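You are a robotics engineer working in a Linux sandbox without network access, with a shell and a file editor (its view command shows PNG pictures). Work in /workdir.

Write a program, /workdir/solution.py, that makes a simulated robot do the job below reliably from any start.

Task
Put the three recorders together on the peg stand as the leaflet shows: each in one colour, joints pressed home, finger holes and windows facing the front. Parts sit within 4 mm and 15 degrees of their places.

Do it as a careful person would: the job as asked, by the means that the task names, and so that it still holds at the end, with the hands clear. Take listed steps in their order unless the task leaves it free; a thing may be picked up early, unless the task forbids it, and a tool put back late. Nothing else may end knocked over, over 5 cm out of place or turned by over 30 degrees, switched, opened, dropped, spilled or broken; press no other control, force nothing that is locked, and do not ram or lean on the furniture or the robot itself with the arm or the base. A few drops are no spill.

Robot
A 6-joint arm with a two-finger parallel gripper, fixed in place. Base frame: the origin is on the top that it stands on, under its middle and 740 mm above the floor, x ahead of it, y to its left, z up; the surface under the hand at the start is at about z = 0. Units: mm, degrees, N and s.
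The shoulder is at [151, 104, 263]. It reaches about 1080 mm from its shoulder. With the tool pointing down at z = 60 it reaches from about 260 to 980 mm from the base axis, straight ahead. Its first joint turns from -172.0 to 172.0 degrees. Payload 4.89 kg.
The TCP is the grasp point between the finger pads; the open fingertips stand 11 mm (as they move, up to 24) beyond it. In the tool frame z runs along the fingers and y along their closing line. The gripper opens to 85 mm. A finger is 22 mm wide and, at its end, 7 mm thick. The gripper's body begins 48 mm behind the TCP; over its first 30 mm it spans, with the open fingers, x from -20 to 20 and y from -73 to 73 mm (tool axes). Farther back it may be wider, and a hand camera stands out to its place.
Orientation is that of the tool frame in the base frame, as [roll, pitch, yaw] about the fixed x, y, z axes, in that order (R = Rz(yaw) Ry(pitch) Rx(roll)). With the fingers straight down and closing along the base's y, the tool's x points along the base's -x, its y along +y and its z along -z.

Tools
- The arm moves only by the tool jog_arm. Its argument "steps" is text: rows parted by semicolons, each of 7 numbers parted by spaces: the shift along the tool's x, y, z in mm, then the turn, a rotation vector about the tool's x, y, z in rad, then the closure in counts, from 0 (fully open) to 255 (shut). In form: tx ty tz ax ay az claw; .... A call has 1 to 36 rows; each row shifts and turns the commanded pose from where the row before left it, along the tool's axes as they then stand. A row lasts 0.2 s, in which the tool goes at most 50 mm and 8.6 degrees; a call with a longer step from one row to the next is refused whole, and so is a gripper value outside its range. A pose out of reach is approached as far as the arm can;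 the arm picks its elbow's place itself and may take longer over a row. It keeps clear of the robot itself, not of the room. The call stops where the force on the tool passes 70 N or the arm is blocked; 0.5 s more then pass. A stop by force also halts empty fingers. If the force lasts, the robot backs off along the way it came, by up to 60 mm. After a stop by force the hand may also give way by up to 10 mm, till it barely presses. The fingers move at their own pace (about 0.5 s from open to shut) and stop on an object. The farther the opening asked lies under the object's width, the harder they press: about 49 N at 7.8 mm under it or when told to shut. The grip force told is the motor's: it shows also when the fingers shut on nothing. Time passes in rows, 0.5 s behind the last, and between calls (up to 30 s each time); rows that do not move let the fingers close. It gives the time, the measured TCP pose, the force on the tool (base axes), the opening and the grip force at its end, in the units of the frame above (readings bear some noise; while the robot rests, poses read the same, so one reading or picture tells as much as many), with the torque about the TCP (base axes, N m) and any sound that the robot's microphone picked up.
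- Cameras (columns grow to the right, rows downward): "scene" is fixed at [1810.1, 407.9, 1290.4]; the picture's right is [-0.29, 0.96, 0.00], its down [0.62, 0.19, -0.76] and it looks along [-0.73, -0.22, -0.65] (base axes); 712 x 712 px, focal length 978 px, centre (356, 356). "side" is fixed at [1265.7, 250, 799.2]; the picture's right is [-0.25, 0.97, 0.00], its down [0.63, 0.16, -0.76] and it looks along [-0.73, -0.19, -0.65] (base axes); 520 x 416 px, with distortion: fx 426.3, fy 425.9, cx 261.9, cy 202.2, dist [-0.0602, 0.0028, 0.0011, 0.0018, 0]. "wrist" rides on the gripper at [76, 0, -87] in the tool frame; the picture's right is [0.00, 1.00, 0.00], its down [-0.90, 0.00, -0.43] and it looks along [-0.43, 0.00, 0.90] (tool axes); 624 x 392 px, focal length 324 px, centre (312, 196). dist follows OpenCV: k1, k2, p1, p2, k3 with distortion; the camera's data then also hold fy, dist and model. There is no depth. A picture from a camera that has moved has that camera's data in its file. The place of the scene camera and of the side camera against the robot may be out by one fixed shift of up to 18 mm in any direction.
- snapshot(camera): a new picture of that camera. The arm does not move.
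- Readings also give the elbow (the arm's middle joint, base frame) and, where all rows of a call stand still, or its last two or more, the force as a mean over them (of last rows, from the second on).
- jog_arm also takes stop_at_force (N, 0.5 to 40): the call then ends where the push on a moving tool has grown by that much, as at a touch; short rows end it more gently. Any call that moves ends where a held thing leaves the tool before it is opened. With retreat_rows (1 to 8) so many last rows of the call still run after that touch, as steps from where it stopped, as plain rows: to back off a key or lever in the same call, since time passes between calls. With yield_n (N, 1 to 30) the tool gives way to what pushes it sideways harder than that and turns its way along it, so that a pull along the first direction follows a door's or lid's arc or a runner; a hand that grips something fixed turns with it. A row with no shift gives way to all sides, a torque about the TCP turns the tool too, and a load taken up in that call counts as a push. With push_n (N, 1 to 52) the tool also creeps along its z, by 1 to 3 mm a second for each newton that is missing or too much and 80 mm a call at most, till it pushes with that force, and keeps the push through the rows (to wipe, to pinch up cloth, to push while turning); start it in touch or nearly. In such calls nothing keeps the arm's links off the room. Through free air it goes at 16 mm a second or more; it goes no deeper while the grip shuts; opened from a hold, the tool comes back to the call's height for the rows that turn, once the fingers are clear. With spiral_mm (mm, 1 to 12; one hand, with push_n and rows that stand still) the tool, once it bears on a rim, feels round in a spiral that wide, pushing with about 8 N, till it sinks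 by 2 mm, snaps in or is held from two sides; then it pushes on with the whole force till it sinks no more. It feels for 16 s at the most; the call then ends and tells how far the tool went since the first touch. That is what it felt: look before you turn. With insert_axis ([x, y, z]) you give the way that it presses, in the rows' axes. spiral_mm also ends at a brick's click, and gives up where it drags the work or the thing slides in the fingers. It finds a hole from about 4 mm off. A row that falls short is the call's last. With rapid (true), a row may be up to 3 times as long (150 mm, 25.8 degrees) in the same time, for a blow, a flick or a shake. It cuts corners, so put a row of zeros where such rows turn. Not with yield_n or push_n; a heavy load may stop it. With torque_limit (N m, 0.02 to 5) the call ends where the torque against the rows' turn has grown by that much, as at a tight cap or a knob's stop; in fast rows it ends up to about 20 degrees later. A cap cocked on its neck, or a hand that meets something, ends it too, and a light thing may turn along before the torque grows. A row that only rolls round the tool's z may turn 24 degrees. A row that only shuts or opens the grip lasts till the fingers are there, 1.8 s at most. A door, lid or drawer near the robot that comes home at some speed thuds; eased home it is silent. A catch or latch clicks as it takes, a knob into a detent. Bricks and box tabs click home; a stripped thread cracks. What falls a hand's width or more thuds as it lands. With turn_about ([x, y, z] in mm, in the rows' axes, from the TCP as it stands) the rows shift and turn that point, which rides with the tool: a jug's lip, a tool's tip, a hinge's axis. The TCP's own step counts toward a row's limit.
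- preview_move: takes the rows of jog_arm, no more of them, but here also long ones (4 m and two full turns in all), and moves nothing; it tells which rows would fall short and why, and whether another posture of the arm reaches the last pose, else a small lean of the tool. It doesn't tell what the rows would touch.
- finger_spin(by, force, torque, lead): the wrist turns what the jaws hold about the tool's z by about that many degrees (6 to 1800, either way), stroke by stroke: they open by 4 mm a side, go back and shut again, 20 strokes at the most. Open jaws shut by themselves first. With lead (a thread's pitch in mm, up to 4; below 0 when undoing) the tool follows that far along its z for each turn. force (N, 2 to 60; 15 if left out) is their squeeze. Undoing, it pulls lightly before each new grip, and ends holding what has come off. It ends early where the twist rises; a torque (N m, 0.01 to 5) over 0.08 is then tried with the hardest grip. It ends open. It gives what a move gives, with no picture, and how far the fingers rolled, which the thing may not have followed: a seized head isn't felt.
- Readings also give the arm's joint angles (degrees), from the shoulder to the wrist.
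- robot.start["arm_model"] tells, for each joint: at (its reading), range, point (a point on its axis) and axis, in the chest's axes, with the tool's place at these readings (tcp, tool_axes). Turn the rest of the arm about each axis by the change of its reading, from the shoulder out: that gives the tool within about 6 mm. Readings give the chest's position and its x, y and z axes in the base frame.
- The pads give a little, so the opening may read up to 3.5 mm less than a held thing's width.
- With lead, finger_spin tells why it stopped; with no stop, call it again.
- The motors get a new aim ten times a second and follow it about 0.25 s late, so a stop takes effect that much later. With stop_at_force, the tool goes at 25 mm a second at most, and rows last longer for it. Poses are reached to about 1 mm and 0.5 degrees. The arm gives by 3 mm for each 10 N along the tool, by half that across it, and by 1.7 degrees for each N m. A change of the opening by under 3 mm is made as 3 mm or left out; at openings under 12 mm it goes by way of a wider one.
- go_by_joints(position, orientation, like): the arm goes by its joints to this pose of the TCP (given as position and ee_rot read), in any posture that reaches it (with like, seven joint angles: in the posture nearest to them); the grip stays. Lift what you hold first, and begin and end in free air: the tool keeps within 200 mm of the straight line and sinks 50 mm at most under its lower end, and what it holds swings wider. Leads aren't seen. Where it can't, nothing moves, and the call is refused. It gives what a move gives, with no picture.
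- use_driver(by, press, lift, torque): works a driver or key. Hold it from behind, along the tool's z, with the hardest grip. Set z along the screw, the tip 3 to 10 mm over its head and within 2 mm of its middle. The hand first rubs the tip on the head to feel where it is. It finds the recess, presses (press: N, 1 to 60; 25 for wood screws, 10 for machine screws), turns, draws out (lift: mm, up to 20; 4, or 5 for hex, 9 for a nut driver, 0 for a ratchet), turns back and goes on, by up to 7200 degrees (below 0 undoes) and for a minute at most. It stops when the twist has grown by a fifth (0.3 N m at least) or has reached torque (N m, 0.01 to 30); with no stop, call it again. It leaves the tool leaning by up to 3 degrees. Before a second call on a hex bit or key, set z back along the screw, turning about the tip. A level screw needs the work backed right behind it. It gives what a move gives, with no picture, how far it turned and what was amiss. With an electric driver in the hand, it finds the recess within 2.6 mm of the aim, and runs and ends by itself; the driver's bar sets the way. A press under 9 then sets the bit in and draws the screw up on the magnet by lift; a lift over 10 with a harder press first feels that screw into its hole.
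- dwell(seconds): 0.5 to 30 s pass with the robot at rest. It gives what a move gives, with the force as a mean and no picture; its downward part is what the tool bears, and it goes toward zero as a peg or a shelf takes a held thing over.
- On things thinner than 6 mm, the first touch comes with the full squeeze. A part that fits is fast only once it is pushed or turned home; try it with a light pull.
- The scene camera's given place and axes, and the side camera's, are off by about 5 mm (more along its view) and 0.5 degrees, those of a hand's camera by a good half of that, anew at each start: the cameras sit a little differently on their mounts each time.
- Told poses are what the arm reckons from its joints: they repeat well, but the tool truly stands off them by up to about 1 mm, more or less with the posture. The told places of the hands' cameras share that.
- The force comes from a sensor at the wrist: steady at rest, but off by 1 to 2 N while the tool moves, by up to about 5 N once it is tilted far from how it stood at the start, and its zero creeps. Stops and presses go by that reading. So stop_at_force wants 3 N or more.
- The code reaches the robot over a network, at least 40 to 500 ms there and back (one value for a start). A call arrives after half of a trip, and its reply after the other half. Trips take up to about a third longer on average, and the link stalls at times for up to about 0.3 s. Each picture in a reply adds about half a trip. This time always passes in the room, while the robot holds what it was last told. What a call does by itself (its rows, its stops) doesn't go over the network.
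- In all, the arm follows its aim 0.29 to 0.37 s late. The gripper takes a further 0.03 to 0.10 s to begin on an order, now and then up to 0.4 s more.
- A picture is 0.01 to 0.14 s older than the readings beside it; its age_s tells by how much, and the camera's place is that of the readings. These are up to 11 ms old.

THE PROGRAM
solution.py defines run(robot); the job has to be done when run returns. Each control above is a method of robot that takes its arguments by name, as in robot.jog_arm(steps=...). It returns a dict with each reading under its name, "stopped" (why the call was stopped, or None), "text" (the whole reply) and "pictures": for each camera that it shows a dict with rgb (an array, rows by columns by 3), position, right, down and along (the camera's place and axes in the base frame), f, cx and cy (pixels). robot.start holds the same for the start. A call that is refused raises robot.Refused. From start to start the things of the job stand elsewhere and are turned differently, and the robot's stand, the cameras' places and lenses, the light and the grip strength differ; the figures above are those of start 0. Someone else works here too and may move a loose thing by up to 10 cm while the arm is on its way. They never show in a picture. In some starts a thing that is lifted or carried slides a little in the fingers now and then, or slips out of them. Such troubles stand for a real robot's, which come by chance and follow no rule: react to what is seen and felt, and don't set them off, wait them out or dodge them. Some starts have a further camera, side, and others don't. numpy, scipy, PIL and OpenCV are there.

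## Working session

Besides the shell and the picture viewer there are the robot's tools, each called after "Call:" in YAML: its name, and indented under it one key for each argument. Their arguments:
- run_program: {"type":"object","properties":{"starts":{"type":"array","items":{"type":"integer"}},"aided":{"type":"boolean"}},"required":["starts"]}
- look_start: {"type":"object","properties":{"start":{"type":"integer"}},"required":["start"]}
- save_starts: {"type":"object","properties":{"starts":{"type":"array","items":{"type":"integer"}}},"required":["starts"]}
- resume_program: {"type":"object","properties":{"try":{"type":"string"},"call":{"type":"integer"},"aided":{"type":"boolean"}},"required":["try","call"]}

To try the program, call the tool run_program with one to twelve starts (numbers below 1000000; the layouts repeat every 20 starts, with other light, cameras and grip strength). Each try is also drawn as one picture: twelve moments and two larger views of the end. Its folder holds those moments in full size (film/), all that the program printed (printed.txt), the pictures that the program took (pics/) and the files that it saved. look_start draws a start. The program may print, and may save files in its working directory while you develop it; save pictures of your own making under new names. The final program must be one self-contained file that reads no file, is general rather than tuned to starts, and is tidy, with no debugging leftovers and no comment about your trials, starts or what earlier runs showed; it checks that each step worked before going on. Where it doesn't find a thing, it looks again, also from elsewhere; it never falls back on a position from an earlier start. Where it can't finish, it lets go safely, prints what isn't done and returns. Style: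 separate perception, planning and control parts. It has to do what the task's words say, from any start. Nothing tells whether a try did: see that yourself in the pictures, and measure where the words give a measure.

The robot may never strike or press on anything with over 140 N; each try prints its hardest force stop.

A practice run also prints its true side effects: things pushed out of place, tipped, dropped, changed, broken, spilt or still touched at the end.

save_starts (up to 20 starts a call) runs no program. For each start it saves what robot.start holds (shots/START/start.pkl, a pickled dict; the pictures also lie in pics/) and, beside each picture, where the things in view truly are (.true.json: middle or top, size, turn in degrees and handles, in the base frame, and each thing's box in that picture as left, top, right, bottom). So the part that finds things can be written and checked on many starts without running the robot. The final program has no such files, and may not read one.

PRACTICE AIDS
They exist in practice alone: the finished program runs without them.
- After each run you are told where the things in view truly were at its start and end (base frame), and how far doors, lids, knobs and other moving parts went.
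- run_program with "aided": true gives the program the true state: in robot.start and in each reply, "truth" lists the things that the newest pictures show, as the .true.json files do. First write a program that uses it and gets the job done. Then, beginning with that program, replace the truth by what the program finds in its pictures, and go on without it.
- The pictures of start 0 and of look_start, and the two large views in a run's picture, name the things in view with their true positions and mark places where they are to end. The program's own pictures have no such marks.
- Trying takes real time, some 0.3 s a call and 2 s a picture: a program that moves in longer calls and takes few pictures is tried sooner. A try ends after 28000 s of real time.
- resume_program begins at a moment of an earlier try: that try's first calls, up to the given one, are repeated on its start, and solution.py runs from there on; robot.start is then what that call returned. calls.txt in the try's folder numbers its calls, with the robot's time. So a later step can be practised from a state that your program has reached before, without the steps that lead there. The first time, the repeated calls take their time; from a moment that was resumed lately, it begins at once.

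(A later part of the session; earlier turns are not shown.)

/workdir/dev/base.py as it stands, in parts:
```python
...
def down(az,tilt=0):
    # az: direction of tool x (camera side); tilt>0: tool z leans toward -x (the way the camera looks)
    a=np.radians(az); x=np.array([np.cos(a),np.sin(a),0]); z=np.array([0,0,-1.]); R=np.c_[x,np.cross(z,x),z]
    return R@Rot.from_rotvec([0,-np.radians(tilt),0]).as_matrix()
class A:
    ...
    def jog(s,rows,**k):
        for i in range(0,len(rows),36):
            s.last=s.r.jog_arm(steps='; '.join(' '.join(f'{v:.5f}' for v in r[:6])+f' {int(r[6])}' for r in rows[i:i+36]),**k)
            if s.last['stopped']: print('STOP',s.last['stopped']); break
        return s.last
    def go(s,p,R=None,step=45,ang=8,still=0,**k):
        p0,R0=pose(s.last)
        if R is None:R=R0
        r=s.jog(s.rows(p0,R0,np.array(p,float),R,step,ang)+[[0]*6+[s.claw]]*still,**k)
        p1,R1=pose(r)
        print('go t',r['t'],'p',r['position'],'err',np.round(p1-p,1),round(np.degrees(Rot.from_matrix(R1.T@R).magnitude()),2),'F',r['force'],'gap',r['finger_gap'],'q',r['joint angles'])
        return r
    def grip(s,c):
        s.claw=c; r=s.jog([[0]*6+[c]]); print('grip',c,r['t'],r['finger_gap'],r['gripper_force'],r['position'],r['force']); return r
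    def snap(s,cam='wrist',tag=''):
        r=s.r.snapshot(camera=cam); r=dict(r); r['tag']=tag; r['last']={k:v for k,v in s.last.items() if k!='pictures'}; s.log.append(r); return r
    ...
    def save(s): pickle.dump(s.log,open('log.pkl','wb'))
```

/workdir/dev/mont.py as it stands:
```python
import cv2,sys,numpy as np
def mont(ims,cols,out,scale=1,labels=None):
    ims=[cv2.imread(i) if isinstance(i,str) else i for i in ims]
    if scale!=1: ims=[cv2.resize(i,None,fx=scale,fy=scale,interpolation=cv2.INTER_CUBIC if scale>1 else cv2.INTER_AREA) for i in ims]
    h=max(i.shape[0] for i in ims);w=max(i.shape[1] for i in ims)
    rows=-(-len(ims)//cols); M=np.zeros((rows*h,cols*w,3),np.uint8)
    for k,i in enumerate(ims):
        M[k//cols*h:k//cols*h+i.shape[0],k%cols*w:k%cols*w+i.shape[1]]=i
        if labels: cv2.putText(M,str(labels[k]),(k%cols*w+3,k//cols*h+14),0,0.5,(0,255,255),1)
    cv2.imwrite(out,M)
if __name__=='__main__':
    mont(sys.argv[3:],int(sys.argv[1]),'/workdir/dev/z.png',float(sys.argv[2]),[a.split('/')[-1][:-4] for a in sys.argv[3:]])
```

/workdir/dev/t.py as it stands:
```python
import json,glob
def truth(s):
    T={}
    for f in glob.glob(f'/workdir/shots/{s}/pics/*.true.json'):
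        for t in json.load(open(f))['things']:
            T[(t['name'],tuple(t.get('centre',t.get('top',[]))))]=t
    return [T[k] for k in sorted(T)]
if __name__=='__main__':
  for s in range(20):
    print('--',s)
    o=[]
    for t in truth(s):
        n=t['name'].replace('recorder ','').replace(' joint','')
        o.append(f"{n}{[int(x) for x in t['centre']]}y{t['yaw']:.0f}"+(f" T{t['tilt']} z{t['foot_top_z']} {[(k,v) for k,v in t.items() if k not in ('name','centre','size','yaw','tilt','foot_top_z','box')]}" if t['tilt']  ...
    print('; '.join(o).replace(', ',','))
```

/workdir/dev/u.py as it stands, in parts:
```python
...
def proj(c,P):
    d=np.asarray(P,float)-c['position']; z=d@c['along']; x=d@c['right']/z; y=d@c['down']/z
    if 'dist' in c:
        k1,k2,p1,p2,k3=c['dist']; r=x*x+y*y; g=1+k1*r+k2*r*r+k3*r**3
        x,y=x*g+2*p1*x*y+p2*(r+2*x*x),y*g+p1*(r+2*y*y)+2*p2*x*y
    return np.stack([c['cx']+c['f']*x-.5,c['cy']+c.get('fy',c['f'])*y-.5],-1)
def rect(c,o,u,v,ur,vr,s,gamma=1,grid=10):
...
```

View /workdir/dev/z.png

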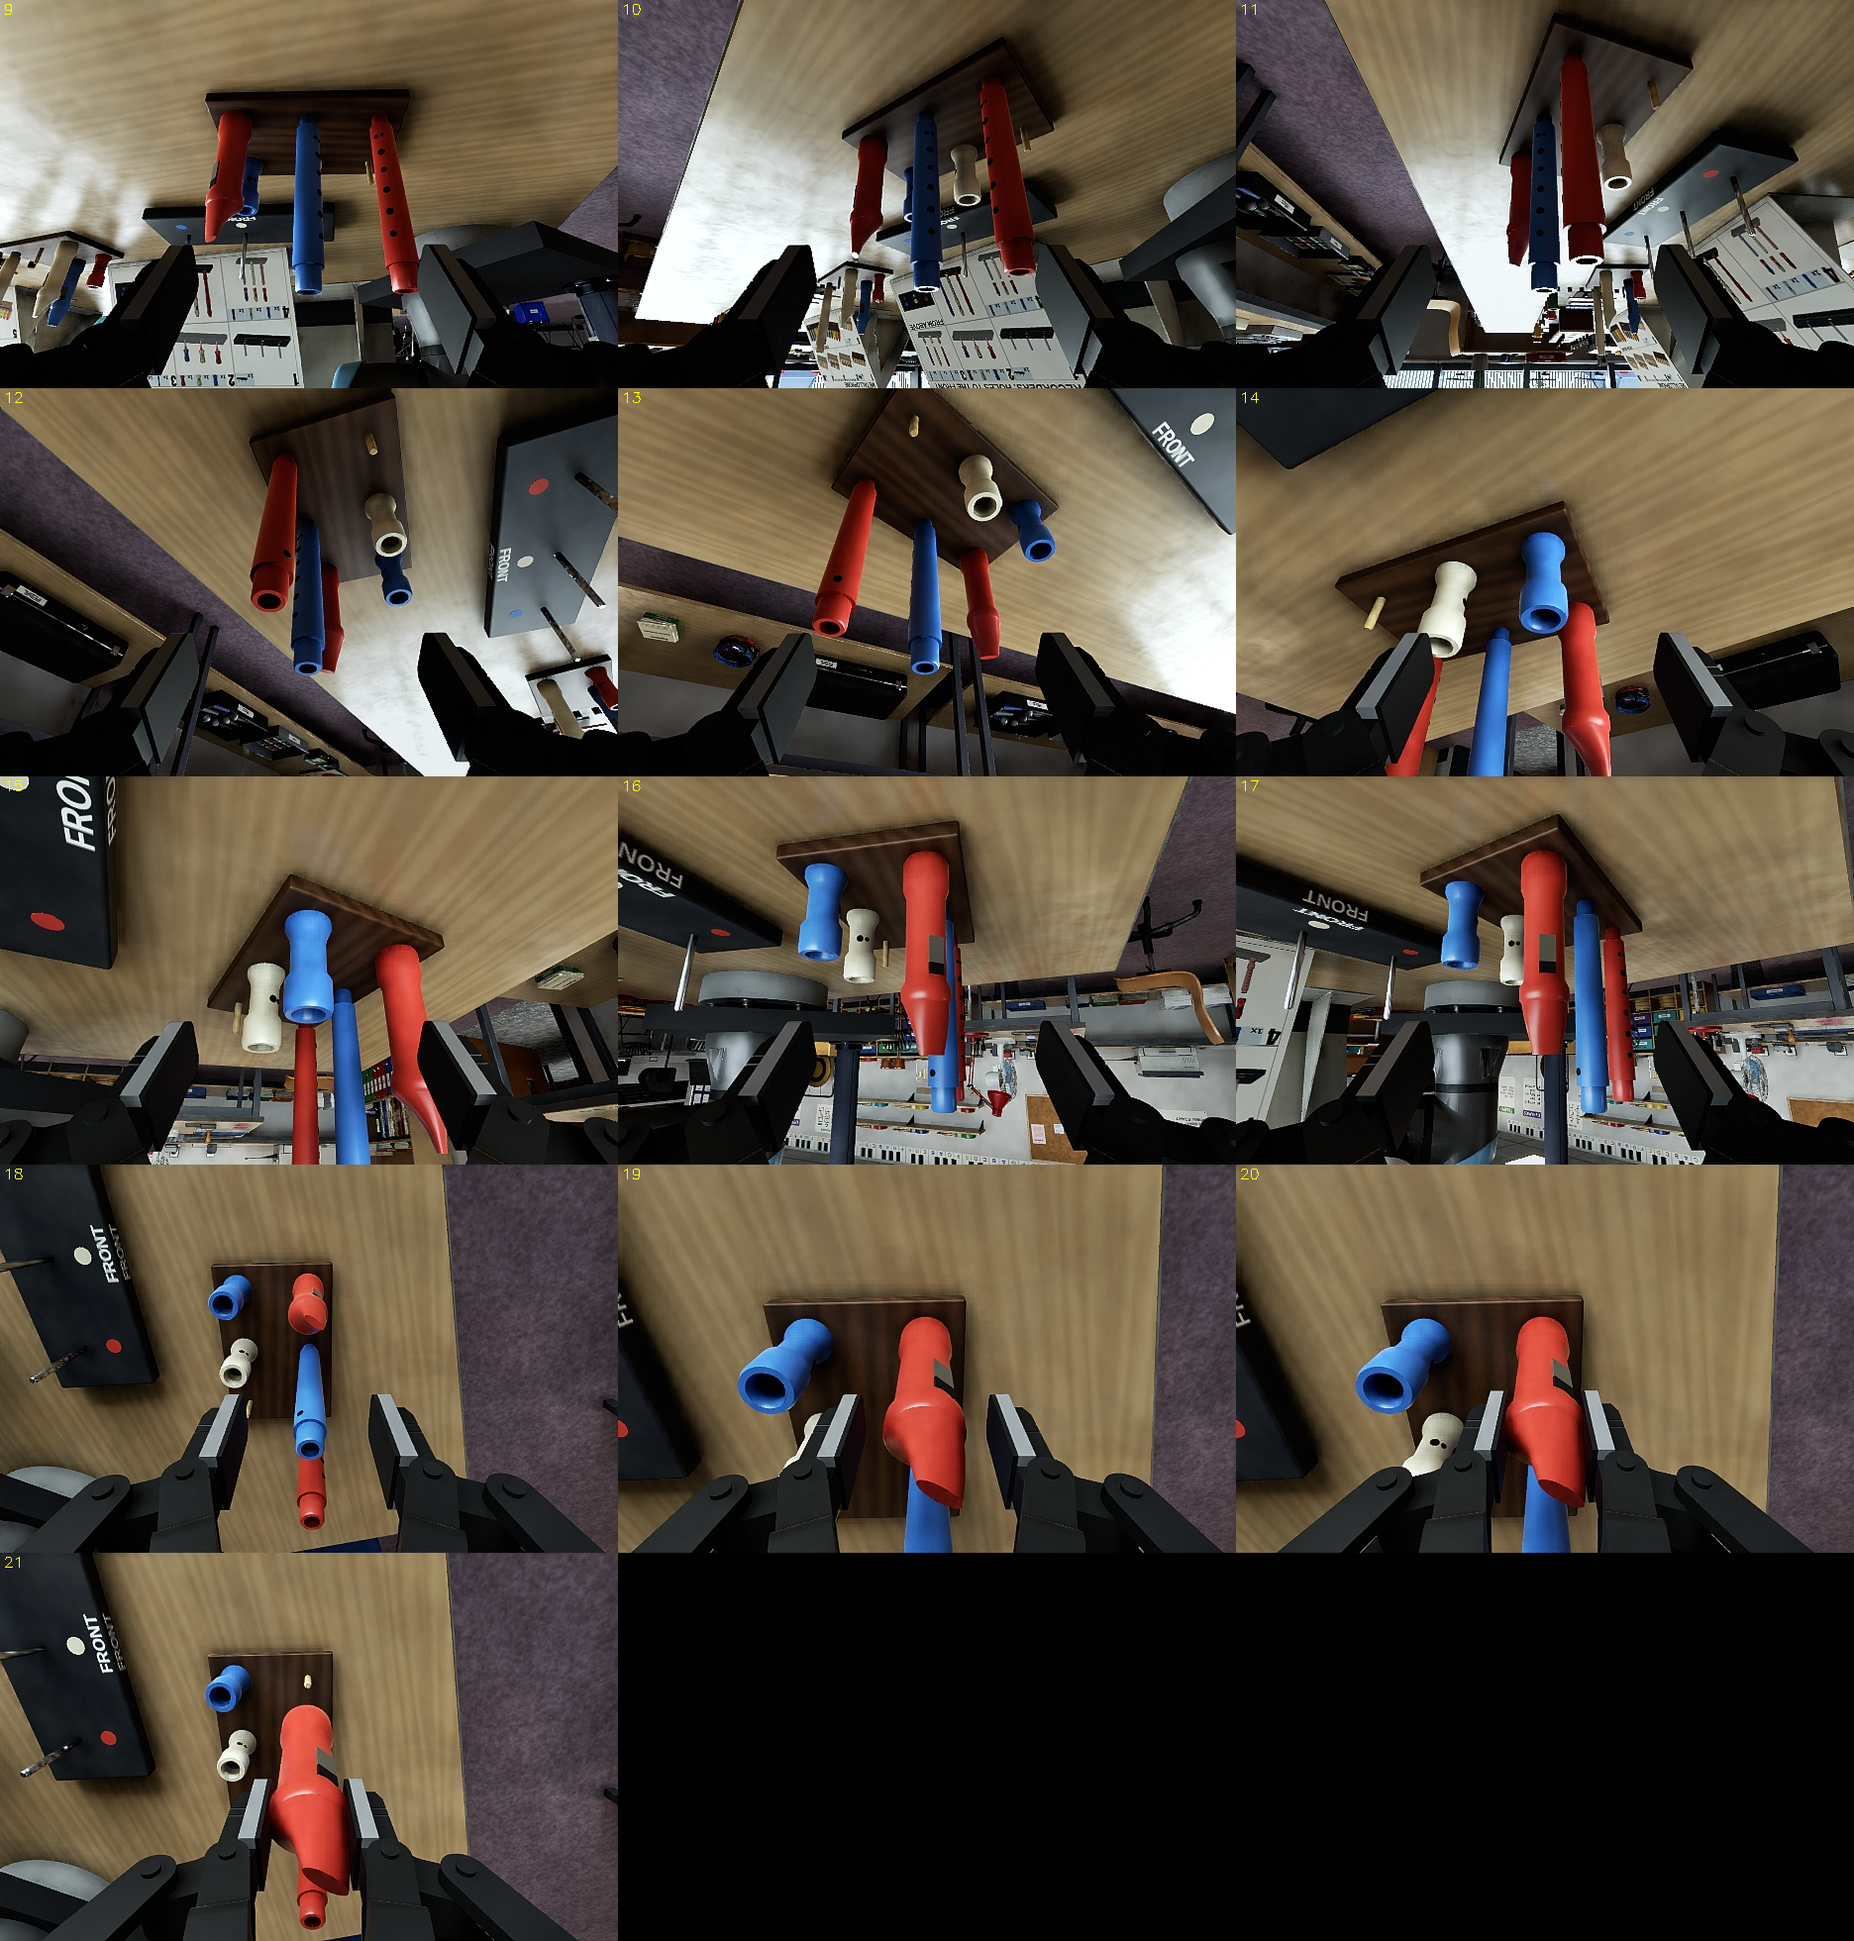

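```bash
cd /workdir; cat > dev/cal0.py <<'E'
from u import *
from scipy.optimize import least_squares
L=pickle.load(open('/workdir/runs/004_start0/log.pkl','rb'))
def Rz(a): return Rot.from_euler('z',a,degrees=True).as_matrix()
def corr(c,k):
    A=np.c_[c['right'],c['down'],c['along']]; B=A@Rot.from_rotvec(np.radians(k[3:6])).as_matrix()
    return dict(c,position=c['position']+A@k[:3],right=B[:,0],down=B[:,1],along=B[:,2],f=c['f']*(1+(k[6] if len(k)>6 else 0)))
obs=[]
for i,r in enumerate(L):
    if i==5: continue
    c=r['pictures']['wrist']; C=np.array([t['centre'] for t in r['truth'] if 'stand' in t['name']][0]); C[2]=0
    for j in range(3):
        P=C+Rz(33)@[(j-1)*95,-20,20]
        uv=proj(c,P)
        if not(20<uv[0]<604 and 20<uv[1]<300) or (P-c['position'])@c['along']<0: continue
        if i in (9,10,11,16,17): continue
        im=rect(c,P,np.array([1,0,0]),np.array([0,1,0]),(-18,18),(-18,18),4,1,0).astype(float).max(2)
        n,lab,st,ce=cv2.connectedComponentsWithStats((im>(np.median(im)+np.percentile(im[48:96,48:96],80))/2).astype(np.uint8))
        k=1+np.argmax(st[1:,4]); d=2*np.sqrt(st[k,4]/np.pi)/4
        if not 12.5<d<15.5 or max(st[k,2:4])>66: continue
        Q=P+[ce[k][0]/4-18,18-ce[k][1]/4,0]; obs.append((i,j,proj(c,Q),d))
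print(len(obs),np.mean([o[3] for o in obs]))
def res(x):
    out=[]
    for i,j,uv,d in obs:
        s=x[7:10] if i<5 else x[10:13]
        P=np.r_[s[:2],x[13]]+Rz(s[2])@[(j-1)*x[14],0,0]
        out+=list(proj(corr(L[i]['pictures']['wrist'],x[:7]),P)-uv)
    return np.r_[out,x[6]*1000]
o=least_squares(res,np.r_[np.zeros(7),470,148,33,421,66,33,20,95],loss='soft_l1',f_scale=.5); K=o.x[:7]
if __name__=='__main__':
    print(np.round(o.x,3),np.std(o.fun)); print(np.round(np.sqrt(np.diag(np.linalg.inv(o.jac.T@o.jac)))*np.std(o.fun),2))
    for ob,r in zip(obs,o.fun[:-1].reshape(-1,2)): print(ob[:2],np.round(r,1),end=' ')
    print(Rz(-33)@np.r_[o.x[7:9]-[459,165],0],Rz(-33)@np.r_[o.x[10:12]-[410,83],0])
    ims=[]
    for i,P,h in ((17,[504,-143,12],135),(16,[504,-143,12],135),(10,[504,-143,12],135),(15,[465,-80,12],70),(16,[406,-116,12],70),(9,[444,-179,12],175),(9,[384,-216,12],175)):
        c=corr(L[i]['pictures']['wrist'],K); d=P-c['position']; d[2]=0; d/=np.linalg.norm(d)
        ims.append(rect(c,P,np.cross(d,[0,0,1]),np.array([0,0,1]),(-22,22),(-10,178),6,.7))
    mont(ims,7,'/workdir/dev/z.png')
E
python3 dev/cal0.py
```

```text
0 nan
[  0.   0.   0.   0.   0.   0.   0. 470. 148.  33. 421.  66.  33.  20.
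  95.] 0.0
numpy/_core/fromnumeric.py:3860: RuntimeWarning: Mean of empty slice.
  return _methods._mean(a, axis=axis, dtype=dtype,
numpy/_core/_methods.py:144: RuntimeWarning: invalid value encountered in scalar divide
  ret = ret.dtype.type(ret / rcount)
Traceback (most recent call last):
  File "/workdir/dev/cal0.py", line 32, in <module>
    print(np.round(o.x,3),np.std(o.fun)); print(np.round(np.sqrt(np.diag(np.linalg.inv(o.jac.T@o.jac)))*np.std(o.fun),2))
                                                                         ~~~~~~~~~~~~~^^^^^^^^^^^^^^^
numpy.linalg.LinAlgError: Singular matrix
```

View /workdir/dev/z.png

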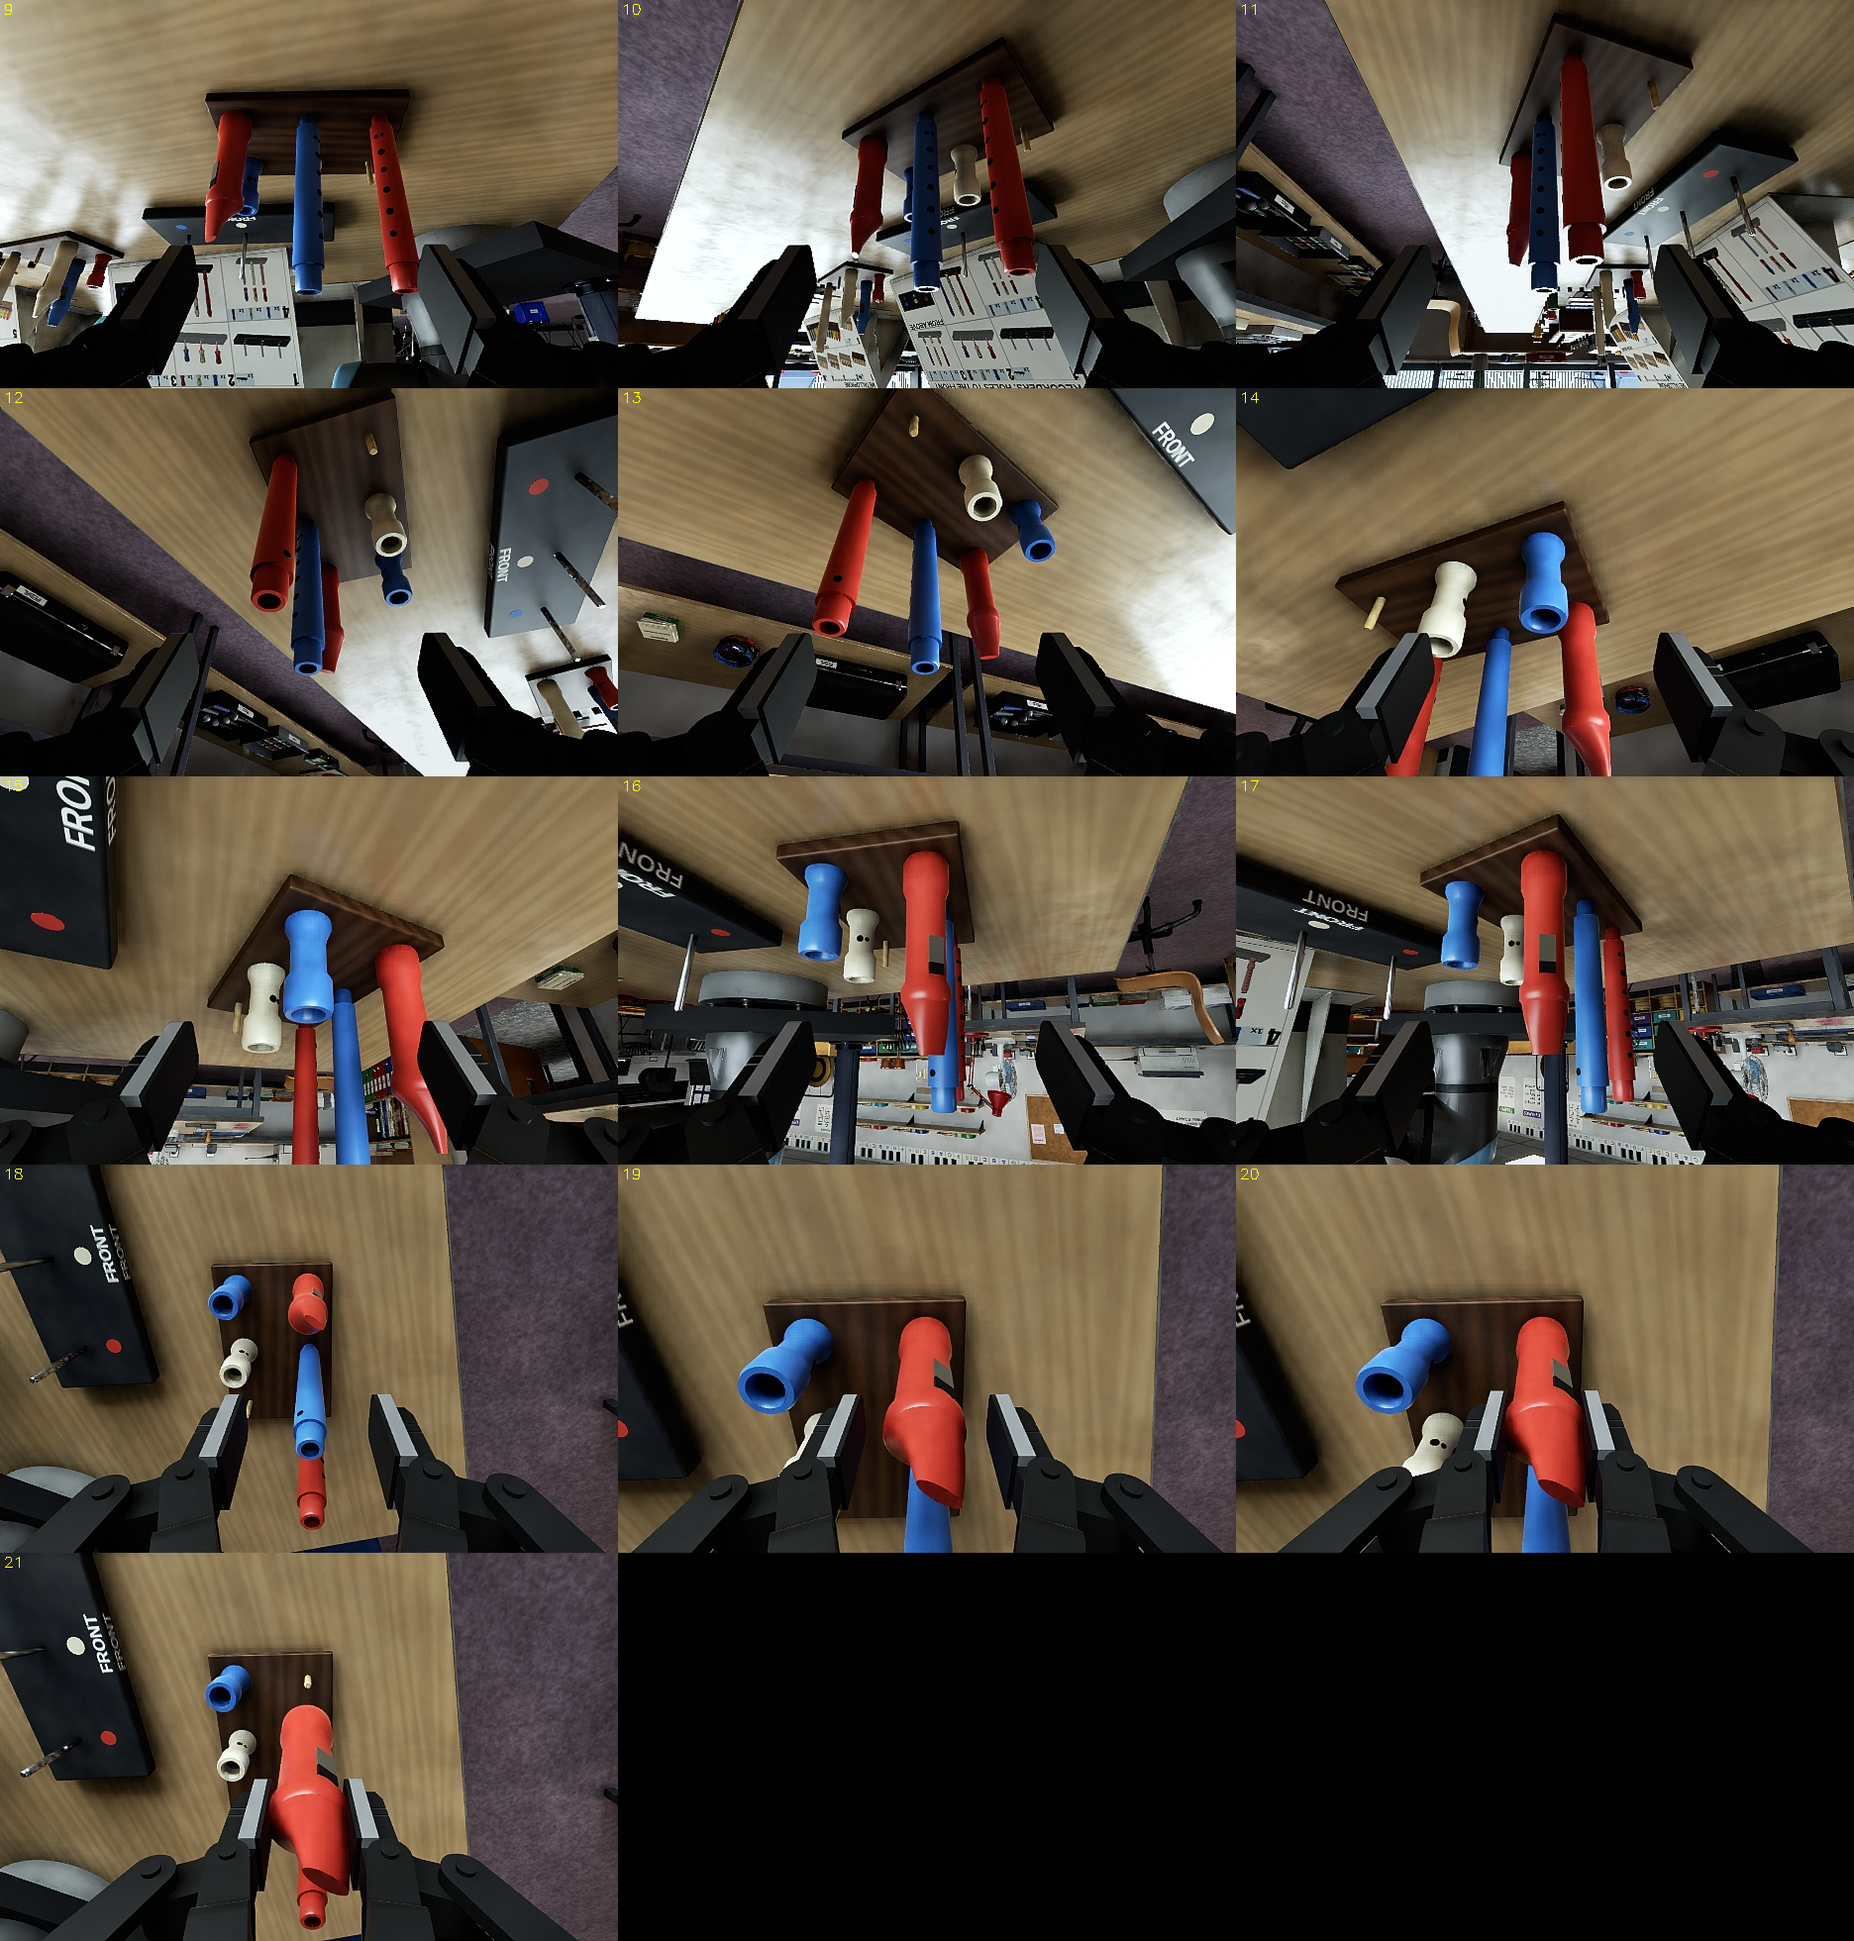

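```bash
cd /workdir; rm dev/z.png; sed -i 's/if not 12.5<d<15.5 or max(st\[k,2:4\])>66: continue/if not 14<d<18 or max(st[k,2:4])>72: continue/' dev/cal0.py; python3 dev/cal0.py 2>&1 | tail -20
```

```text
29 16.464304962360274
[ 7.70000e-01  1.16600e+00 -2.44000e-01  3.00000e-01  2.82000e-01
  4.70000e-02 -0.00000e+00  4.72313e+02  1.44611e+02  3.34520e+01
  4.23620e+02  6.32590e+01  3.34460e+01  2.31790e+01  9.49620e+01] 0.11735363372247823
[0.12 0.19 0.11 0.02 0.02 0.01 0.   0.04 0.04 0.03 0.05 0.04 0.03 0.11
 0.04]
(0, 0) [-0.1  0.2] (0, 1) [-0.   0.1] (0, 2) [-0.1  0. ] (1, 0) [0.1 0.1] (1, 1) [0.  0.1] (2, 0) [-0.1  0. ] (2, 1) [-0. -0.] (2, 2) [ 0.1 -0.1] (3, 0) [-0.2  0.2] (3, 1) [-0.2 -0.2] (3, 2) [-0.1  0.2] (4, 0) [0.2 0.2] (4, 1) [0.2 0.1] (4, 2) [ 0.2 -0.1] (6, 1) [0.1 0.2] (6, 2) [0.1 0.1] (7, 1) [0.  0.1] (7, 2) [-0.3 -0.1] (8, 0) [ 0.  -0.1] (8, 1) [-0.  -0.1] (8, 2) [-0.  -0.1] (12, 0) [-0.1 -0.2] (12, 1) [ 0.1 -0.2] (13, 1) [-0. -0.] (15, 0) [ 0.  -0.2] (18, 0) [-0.  -0.1] (18, 1) [-0.  -0.1] (21, 0) [ 0. -0.] (21, 1) [0.1 0. ] [  0.0605535  -24.35081687   0.        ] [  0.67086514 -23.97419905   0.        ]
```

View /workdir/dev/z.png

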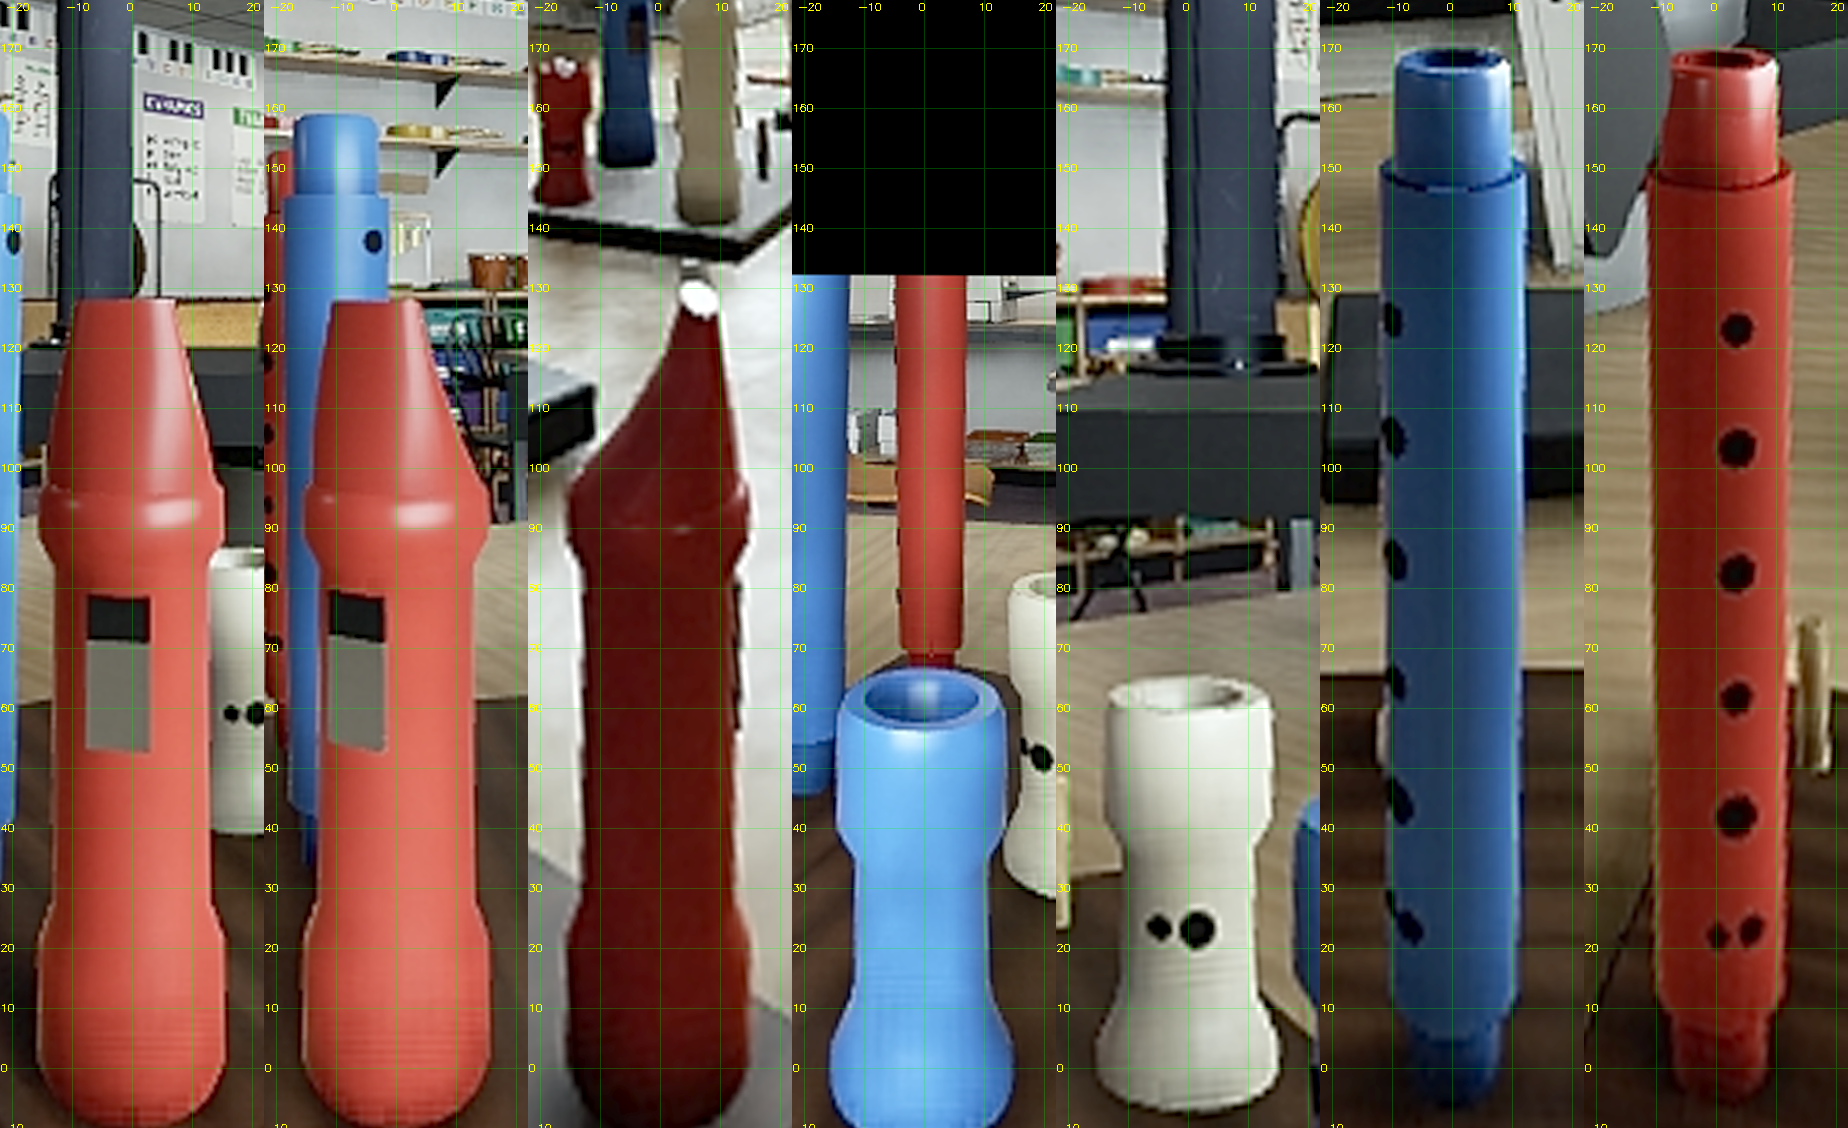

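```bash
cd /workdir; rm dev/z.png; cat > dev/a.py <<'E'
from cal0 import *
ims=[]
S=np.r_[o.x[10:12],0]; R=Rz(o.x[12]); S0=np.r_[o.x[7:9],0]
c=corr(L[8]['pictures']['wrist'],K)
top=rect(c,S+R@[0,24,22],R[:,0],R[:,1],(-155,155),(-65,65),4,.5)
for i,SS,j in ((7,S,0),(6,S,0),(12,S,-1),(12,S,0),(18,S,-1),(17,S,0),(17,S,-1)):
    c=corr(L[i]['pictures']['wrist'],K);P=SS+R@[95*j,36,0]; d=P-c['position']; d[2]=0; d/=np.linalg.norm(d); u=np.cross(d,[0,0,1]); print(i,np.round(u@R,2))
    ims.append(rect(c,P,u,np.array([0,0,1]),(-15,14.5),(10,110),6,.5))
b=np.hstack(ims); w=min(b.shape[1],top.shape[1])
cv2.imwrite('/workdir/dev/z.png',np.vstack([top[:,:w],b[:,:w]]))
# kinematics
for s in (0,1,10):
    m=pickle.load(open(f'/workdir/shots/{s}/start.pkl','rb'))['arm_model']
    pts=np.array(m['point']+[m['tcp']]);ax=np.array(m['axis']+m['tool_axes'])
    for j in range(7):
        if j==2: continue
        Q=Rot.from_rotvec(-np.radians(m['at'][j])*ax[j]).as_matrix()
        pts[j+1:]=(pts[j+1:]-pts[j])@Q.T+pts[j]; ax[j+1:]=ax[j+1:]@Q.T
    print(np.round(pts,1).tolist(),np.round(ax,2).tolist(),m['range'])
import t
print({(x['name'],tuple(x['size'])) for s in range(20) for x in t.truth(s)})
E
python3 dev/a.py
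```

```text
29 16.464304962360274
7 [0.93 0.38 0.  ]
6 [0.85 0.53 0.  ]
12 [ 0.68 -0.73  0.  ]
12 [ 0.53 -0.85  0.  ]
18 [0.9  0.43 0.  ]
17 [0.95 0.31 0.  ]
17 [0.86 0.51 0.  ]
[[60.0, 0.0, 0.0], [59.9, 138.0, 0.0], [59.9, 138.0, 0.0], [60.0, 7.0, 425.1], [60.0, 7.0, 817.1], [60.0, 134.0, 817.1], [159.9, 234.0, 817.1], [160.0, 376.0, 817.1]] [[0.0, 0.0, 1.0], [-0.0, 1.0, 0.0], [0.0, 0.0, 0.0], [-0.0, 1.0, 0.0], [0.0, -1.0, 0.0], [-1.0, -0.0, -0.0], [-0.0, 1.0, -0.0], [-1.0, -0.0, -0.0], [-0.0, 0.0, 1.0], [-0.0, 1.0, -0.0]] [[-170.0, 170.0], [-95.0, 112.0], [0.0, 0.0], [2.0, 164.0], [-66.0, 273.0], [-170.0, 170.0], [-175.0, 175.0]]
[[60.0, 0.0, 0.0], [60.0, 138.0, 0.0], [60.0, 138.0, 0.0], [60.0, 7.0, 425.0], [60.0, 7.0, 817.0], [60.0, 134.0, 817.0], [160.0, 234.1, 817.0], [160.0, 376.1, 817.0]] [[0.0, 0.0, 1.0], [-0.0, 1.0, 0.0], [0.0, 0.0, 0.0], [-0.0, 1.0, -0.0], [0.0, -1.0, 0.0], [-1.0, -0.0, 0.0], [-0.0, 1.0, 0.0], [-1.0, -0.0, 0.0], [0.0, -0.0, 1.0], [-0.0, 1.0, 0.0]] [[-170.0, 170.0], [-95.0, 112.0], [0.0, 0.0], [2.0, 164.0], [-66.0, 273.0], [-170.0, 170.0], [-175.0, 175.0]]
[[60.0, 0.0, 0.0], [60.0, 138.0, 0.0], [60.0, 138.0, 0.0], [60.0, 7.0, 425.0], [60.0, 7.0, 817.0], [59.9, 133.9, 817.0], [160.0, 233.9, 817.0], [159.9, 376.0, 817.1]] [[0.0, 0.0, 1.0], [-0.0, 1.0, 0.0], [0.0, 0.0, 0.0], [-0.0, 1.0, 0.0], [0.0, -1.0, -0.0], [-1.0, -0.0, -0.0], [-0.0, 1.0, 0.0], [-1.0, -0.0, -0.0], [-0.0, -0.0, 1.0], [-0.0, 1.0, 0.0]] [[-170.0, 170.0], [-95.0, 112.0], [0.0, 0.0], [2.0, 164.0], [-66.0, 273.0], [-170.0, 170.0], [-175.0, 175.0]]
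{('patch bay', (430.0, 110.0, 99.0)), ('recorder peg stand', (290.0, 110.0, 98.0)), ('recorder foot joint', (30.0, 30.0, 62.0)), ('patch chart', (420.0, 193.0, 340.0)), ('recorder head joint', (31.0, 31.0, 128.0)), ('pin cap', (14.0, 14.0, 14.0)), ('leaflet', (420.0, 193.0, 265.0)), ('recorder middle joint', (24.0, 24.0, 168.0)), ('drying board', (190.0, 125.0, 42.0))}
```

View /workdir/dev/z.png

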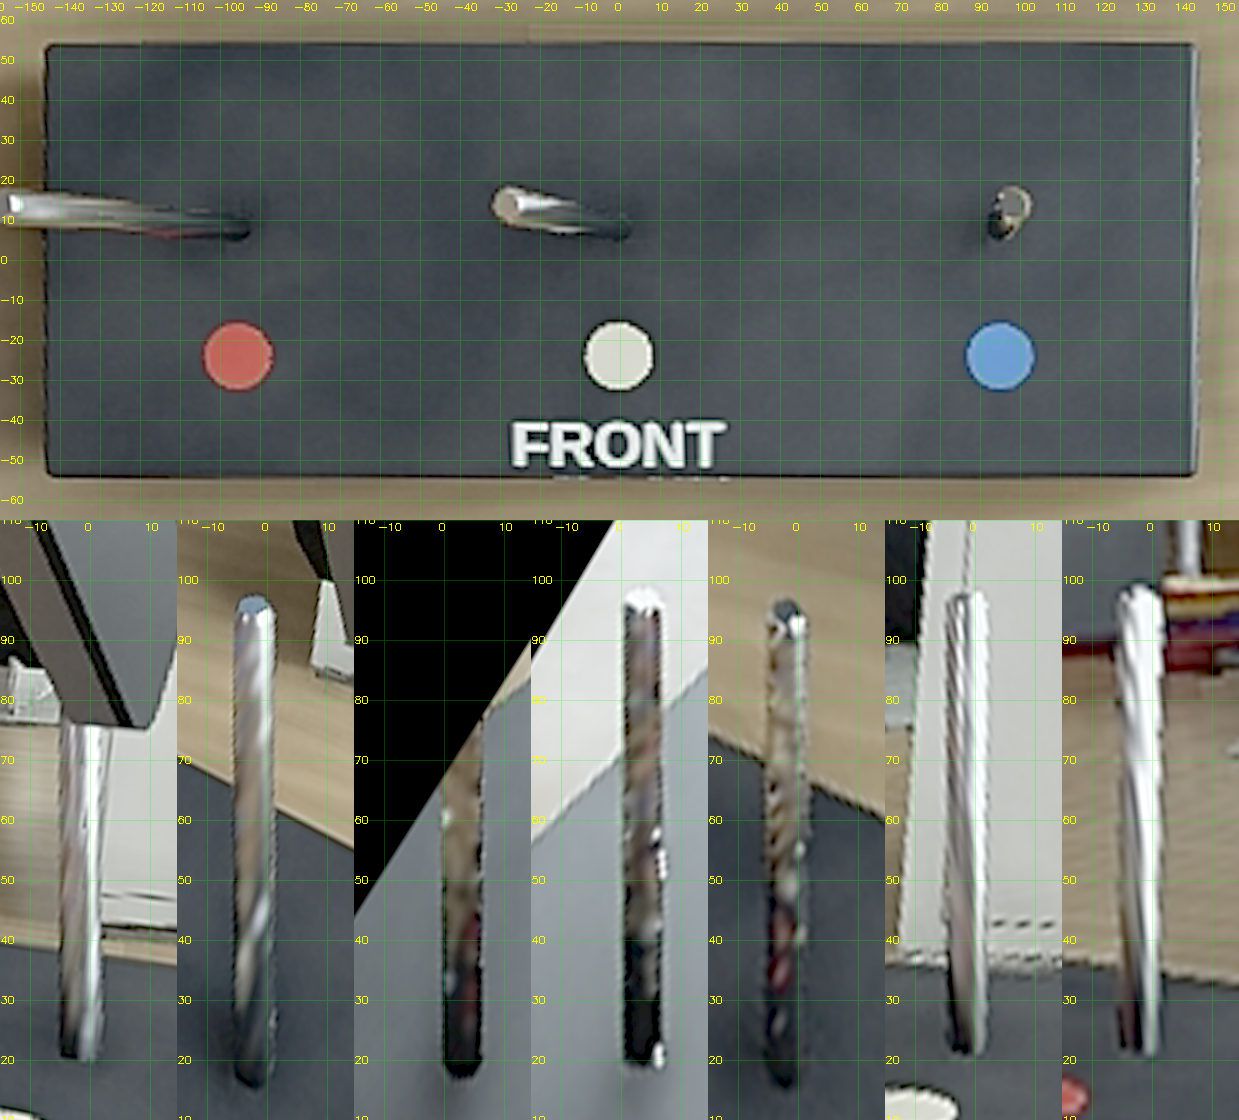

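```bash
cd /workdir; rm -f dev/z.png; cat >> dev/base.py <<'E'
def find(r,name,xy,pr=True):
    T=[t for t in r['truth'] if name in t['name']]
    t=min(T,key=lambda t:np.hypot(*(np.array(t['centre'][:2])-xy[:2])))
    if pr: print('   T',t['name'][9:],t['centre'],t['yaw'],t['tilt'],t['foot_top_z'])
    return t
def cl(g): return int(round((85.2-g)*3))
STD={'stopped','text','t','position','ee_rot','force','ft_torque','finger_gap','gripper_force','joint angles','elbow',"joints allow a turn about the tool's z of",'chest position','chest axes','truth','pictures'}
def show(r,tag=''): print(tag,r['t'],r['position'],r['ee_rot'],'F',r['force'],'M',r['ft_torque'],r['finger_gap'],r['stopped'],{k:v for k,v in r.items() if k not in STD})
E
sed -i "s/,'q',r\['joint angles'\])/,{k:v for k,v in r.items() if k not in STD})/" dev/base.py
cat dev/base.py > solution.py; cat >> solution.py <<'E'
def run(robot):
    a=A(robot)
    def fine(p,R):
        for i in range(2): a.go(p,R)
    def peg(j):
        t=find(a.snap(),'stand',[0,0]); y=np.radians(33.45)
        c=np.array(t['centre'][:2]) if t['centre'][0]!=410 else np.array([410.39,83.28])
        return c+np.array([[np.cos(y),-np.sin(y)],[np.sin(y),np.cos(y)]])@[95*j,8]
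    def pick(name,xy,h,az):
        a.claw=cl(48); a.go([*xy,400],down(az)); t=find(a.snap(),name,xy); xy=t['centre'][:2]
        a.go([*xy,12+h],down(az),step=30); a.go([*xy,12+h],down(az)); a.grip(255); a.go([*xy,12+h+40],down(az),step=10); a.go([*xy,400],down(az)); return find(a.snap(),name,xy)['yaw']
    for i in range(3): show(a.jog([[0]*7]),'zero')
    for i in range(4): show(a.jog([[0.3,0,0,0,0,0,0]]),'.3')
    for i in range(2): show(robot.dwell(seconds=.5),'dwell')
    y=pick('foot',[465,-80],53,75); az=75+33.45-y; P=peg(1)
    a.go([*P,400],down(az)); a.go([*P,170],down(az)); P=peg(1); a.go([*P,170],down(az)); P=peg(1); a.go([*P,160],down(az)); fine([*P,160],down(az))
    a.go([*P,70],down(az),step=5,stop_at_force=6); find(a.snap(),'foot',P); show(robot.dwell(seconds=.5))
    a.grip(cl(48)); find(a.snap(),'foot',P); a.go([*P,400],down(az))
    y=pick('middle',[444,-179],128,120); az=120+33.45-y
    a.go([*P,400],down(az)); a.go([*P,128+105],down(az)); fine([*P,128+105],down(az)); r=a.snap(); find(r,'middle',P);find(r,'foot',P)
    a.go([*P,128+60],down(az),step=3,stop_at_force=4); r=a.snap(); find(r,'middle',P);find(r,'foot',P)
    for f in (4,8,12,16,20,25,30,36,42,48):
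        r=a.jog([[0]*6+[255]]*6,push_n=f); show(r,f'push{f}'); find(r,'middle',P)
    show(robot.dwell(seconds=.5),'dwell')
    r=a.snap(); find(r,'middle',P);find(r,'foot',P)
    for i in range(6): show(a.jog([[0,0,-3,0,0,0,255]]),'up')
    a.grip(cl(48)); r=a.snap(); find(r,'middle',P);find(r,'foot',P); a.go([*P,400],down(az))
    y=pick('head',[652,414],97,120); az=120+33.45-y
    a.go([*P,400],down(az)); a.go([*P,97+250],down(az)); fine([*P,97+250],down(az)); r=a.snap(); find(r,'middle',P);find(r,'head',P)
    a.go([*P,97+210],down(az),step=3,stop_at_force=4); r=a.snap(); find(r,'middle',P);find(r,'head',P)
    for f in (4,8,12,16,20,25,30,36,42,48):
        r=a.jog([[0]*6+[255]]*6,push_n=f); show(r,f'push{f}'); find(r,'head',P)
    r=a.jog([[0]*6+[255]]*6,push_n=2); show(r,'ease')
    a.grip(cl(48)); a.go([*P,420],down(az)); r=a.snap(); find(r,'head',P); find(r,'middle',P);find(r,'foot',P); a.snap('side')
    a.save()
E
```

```text
(no output)
```

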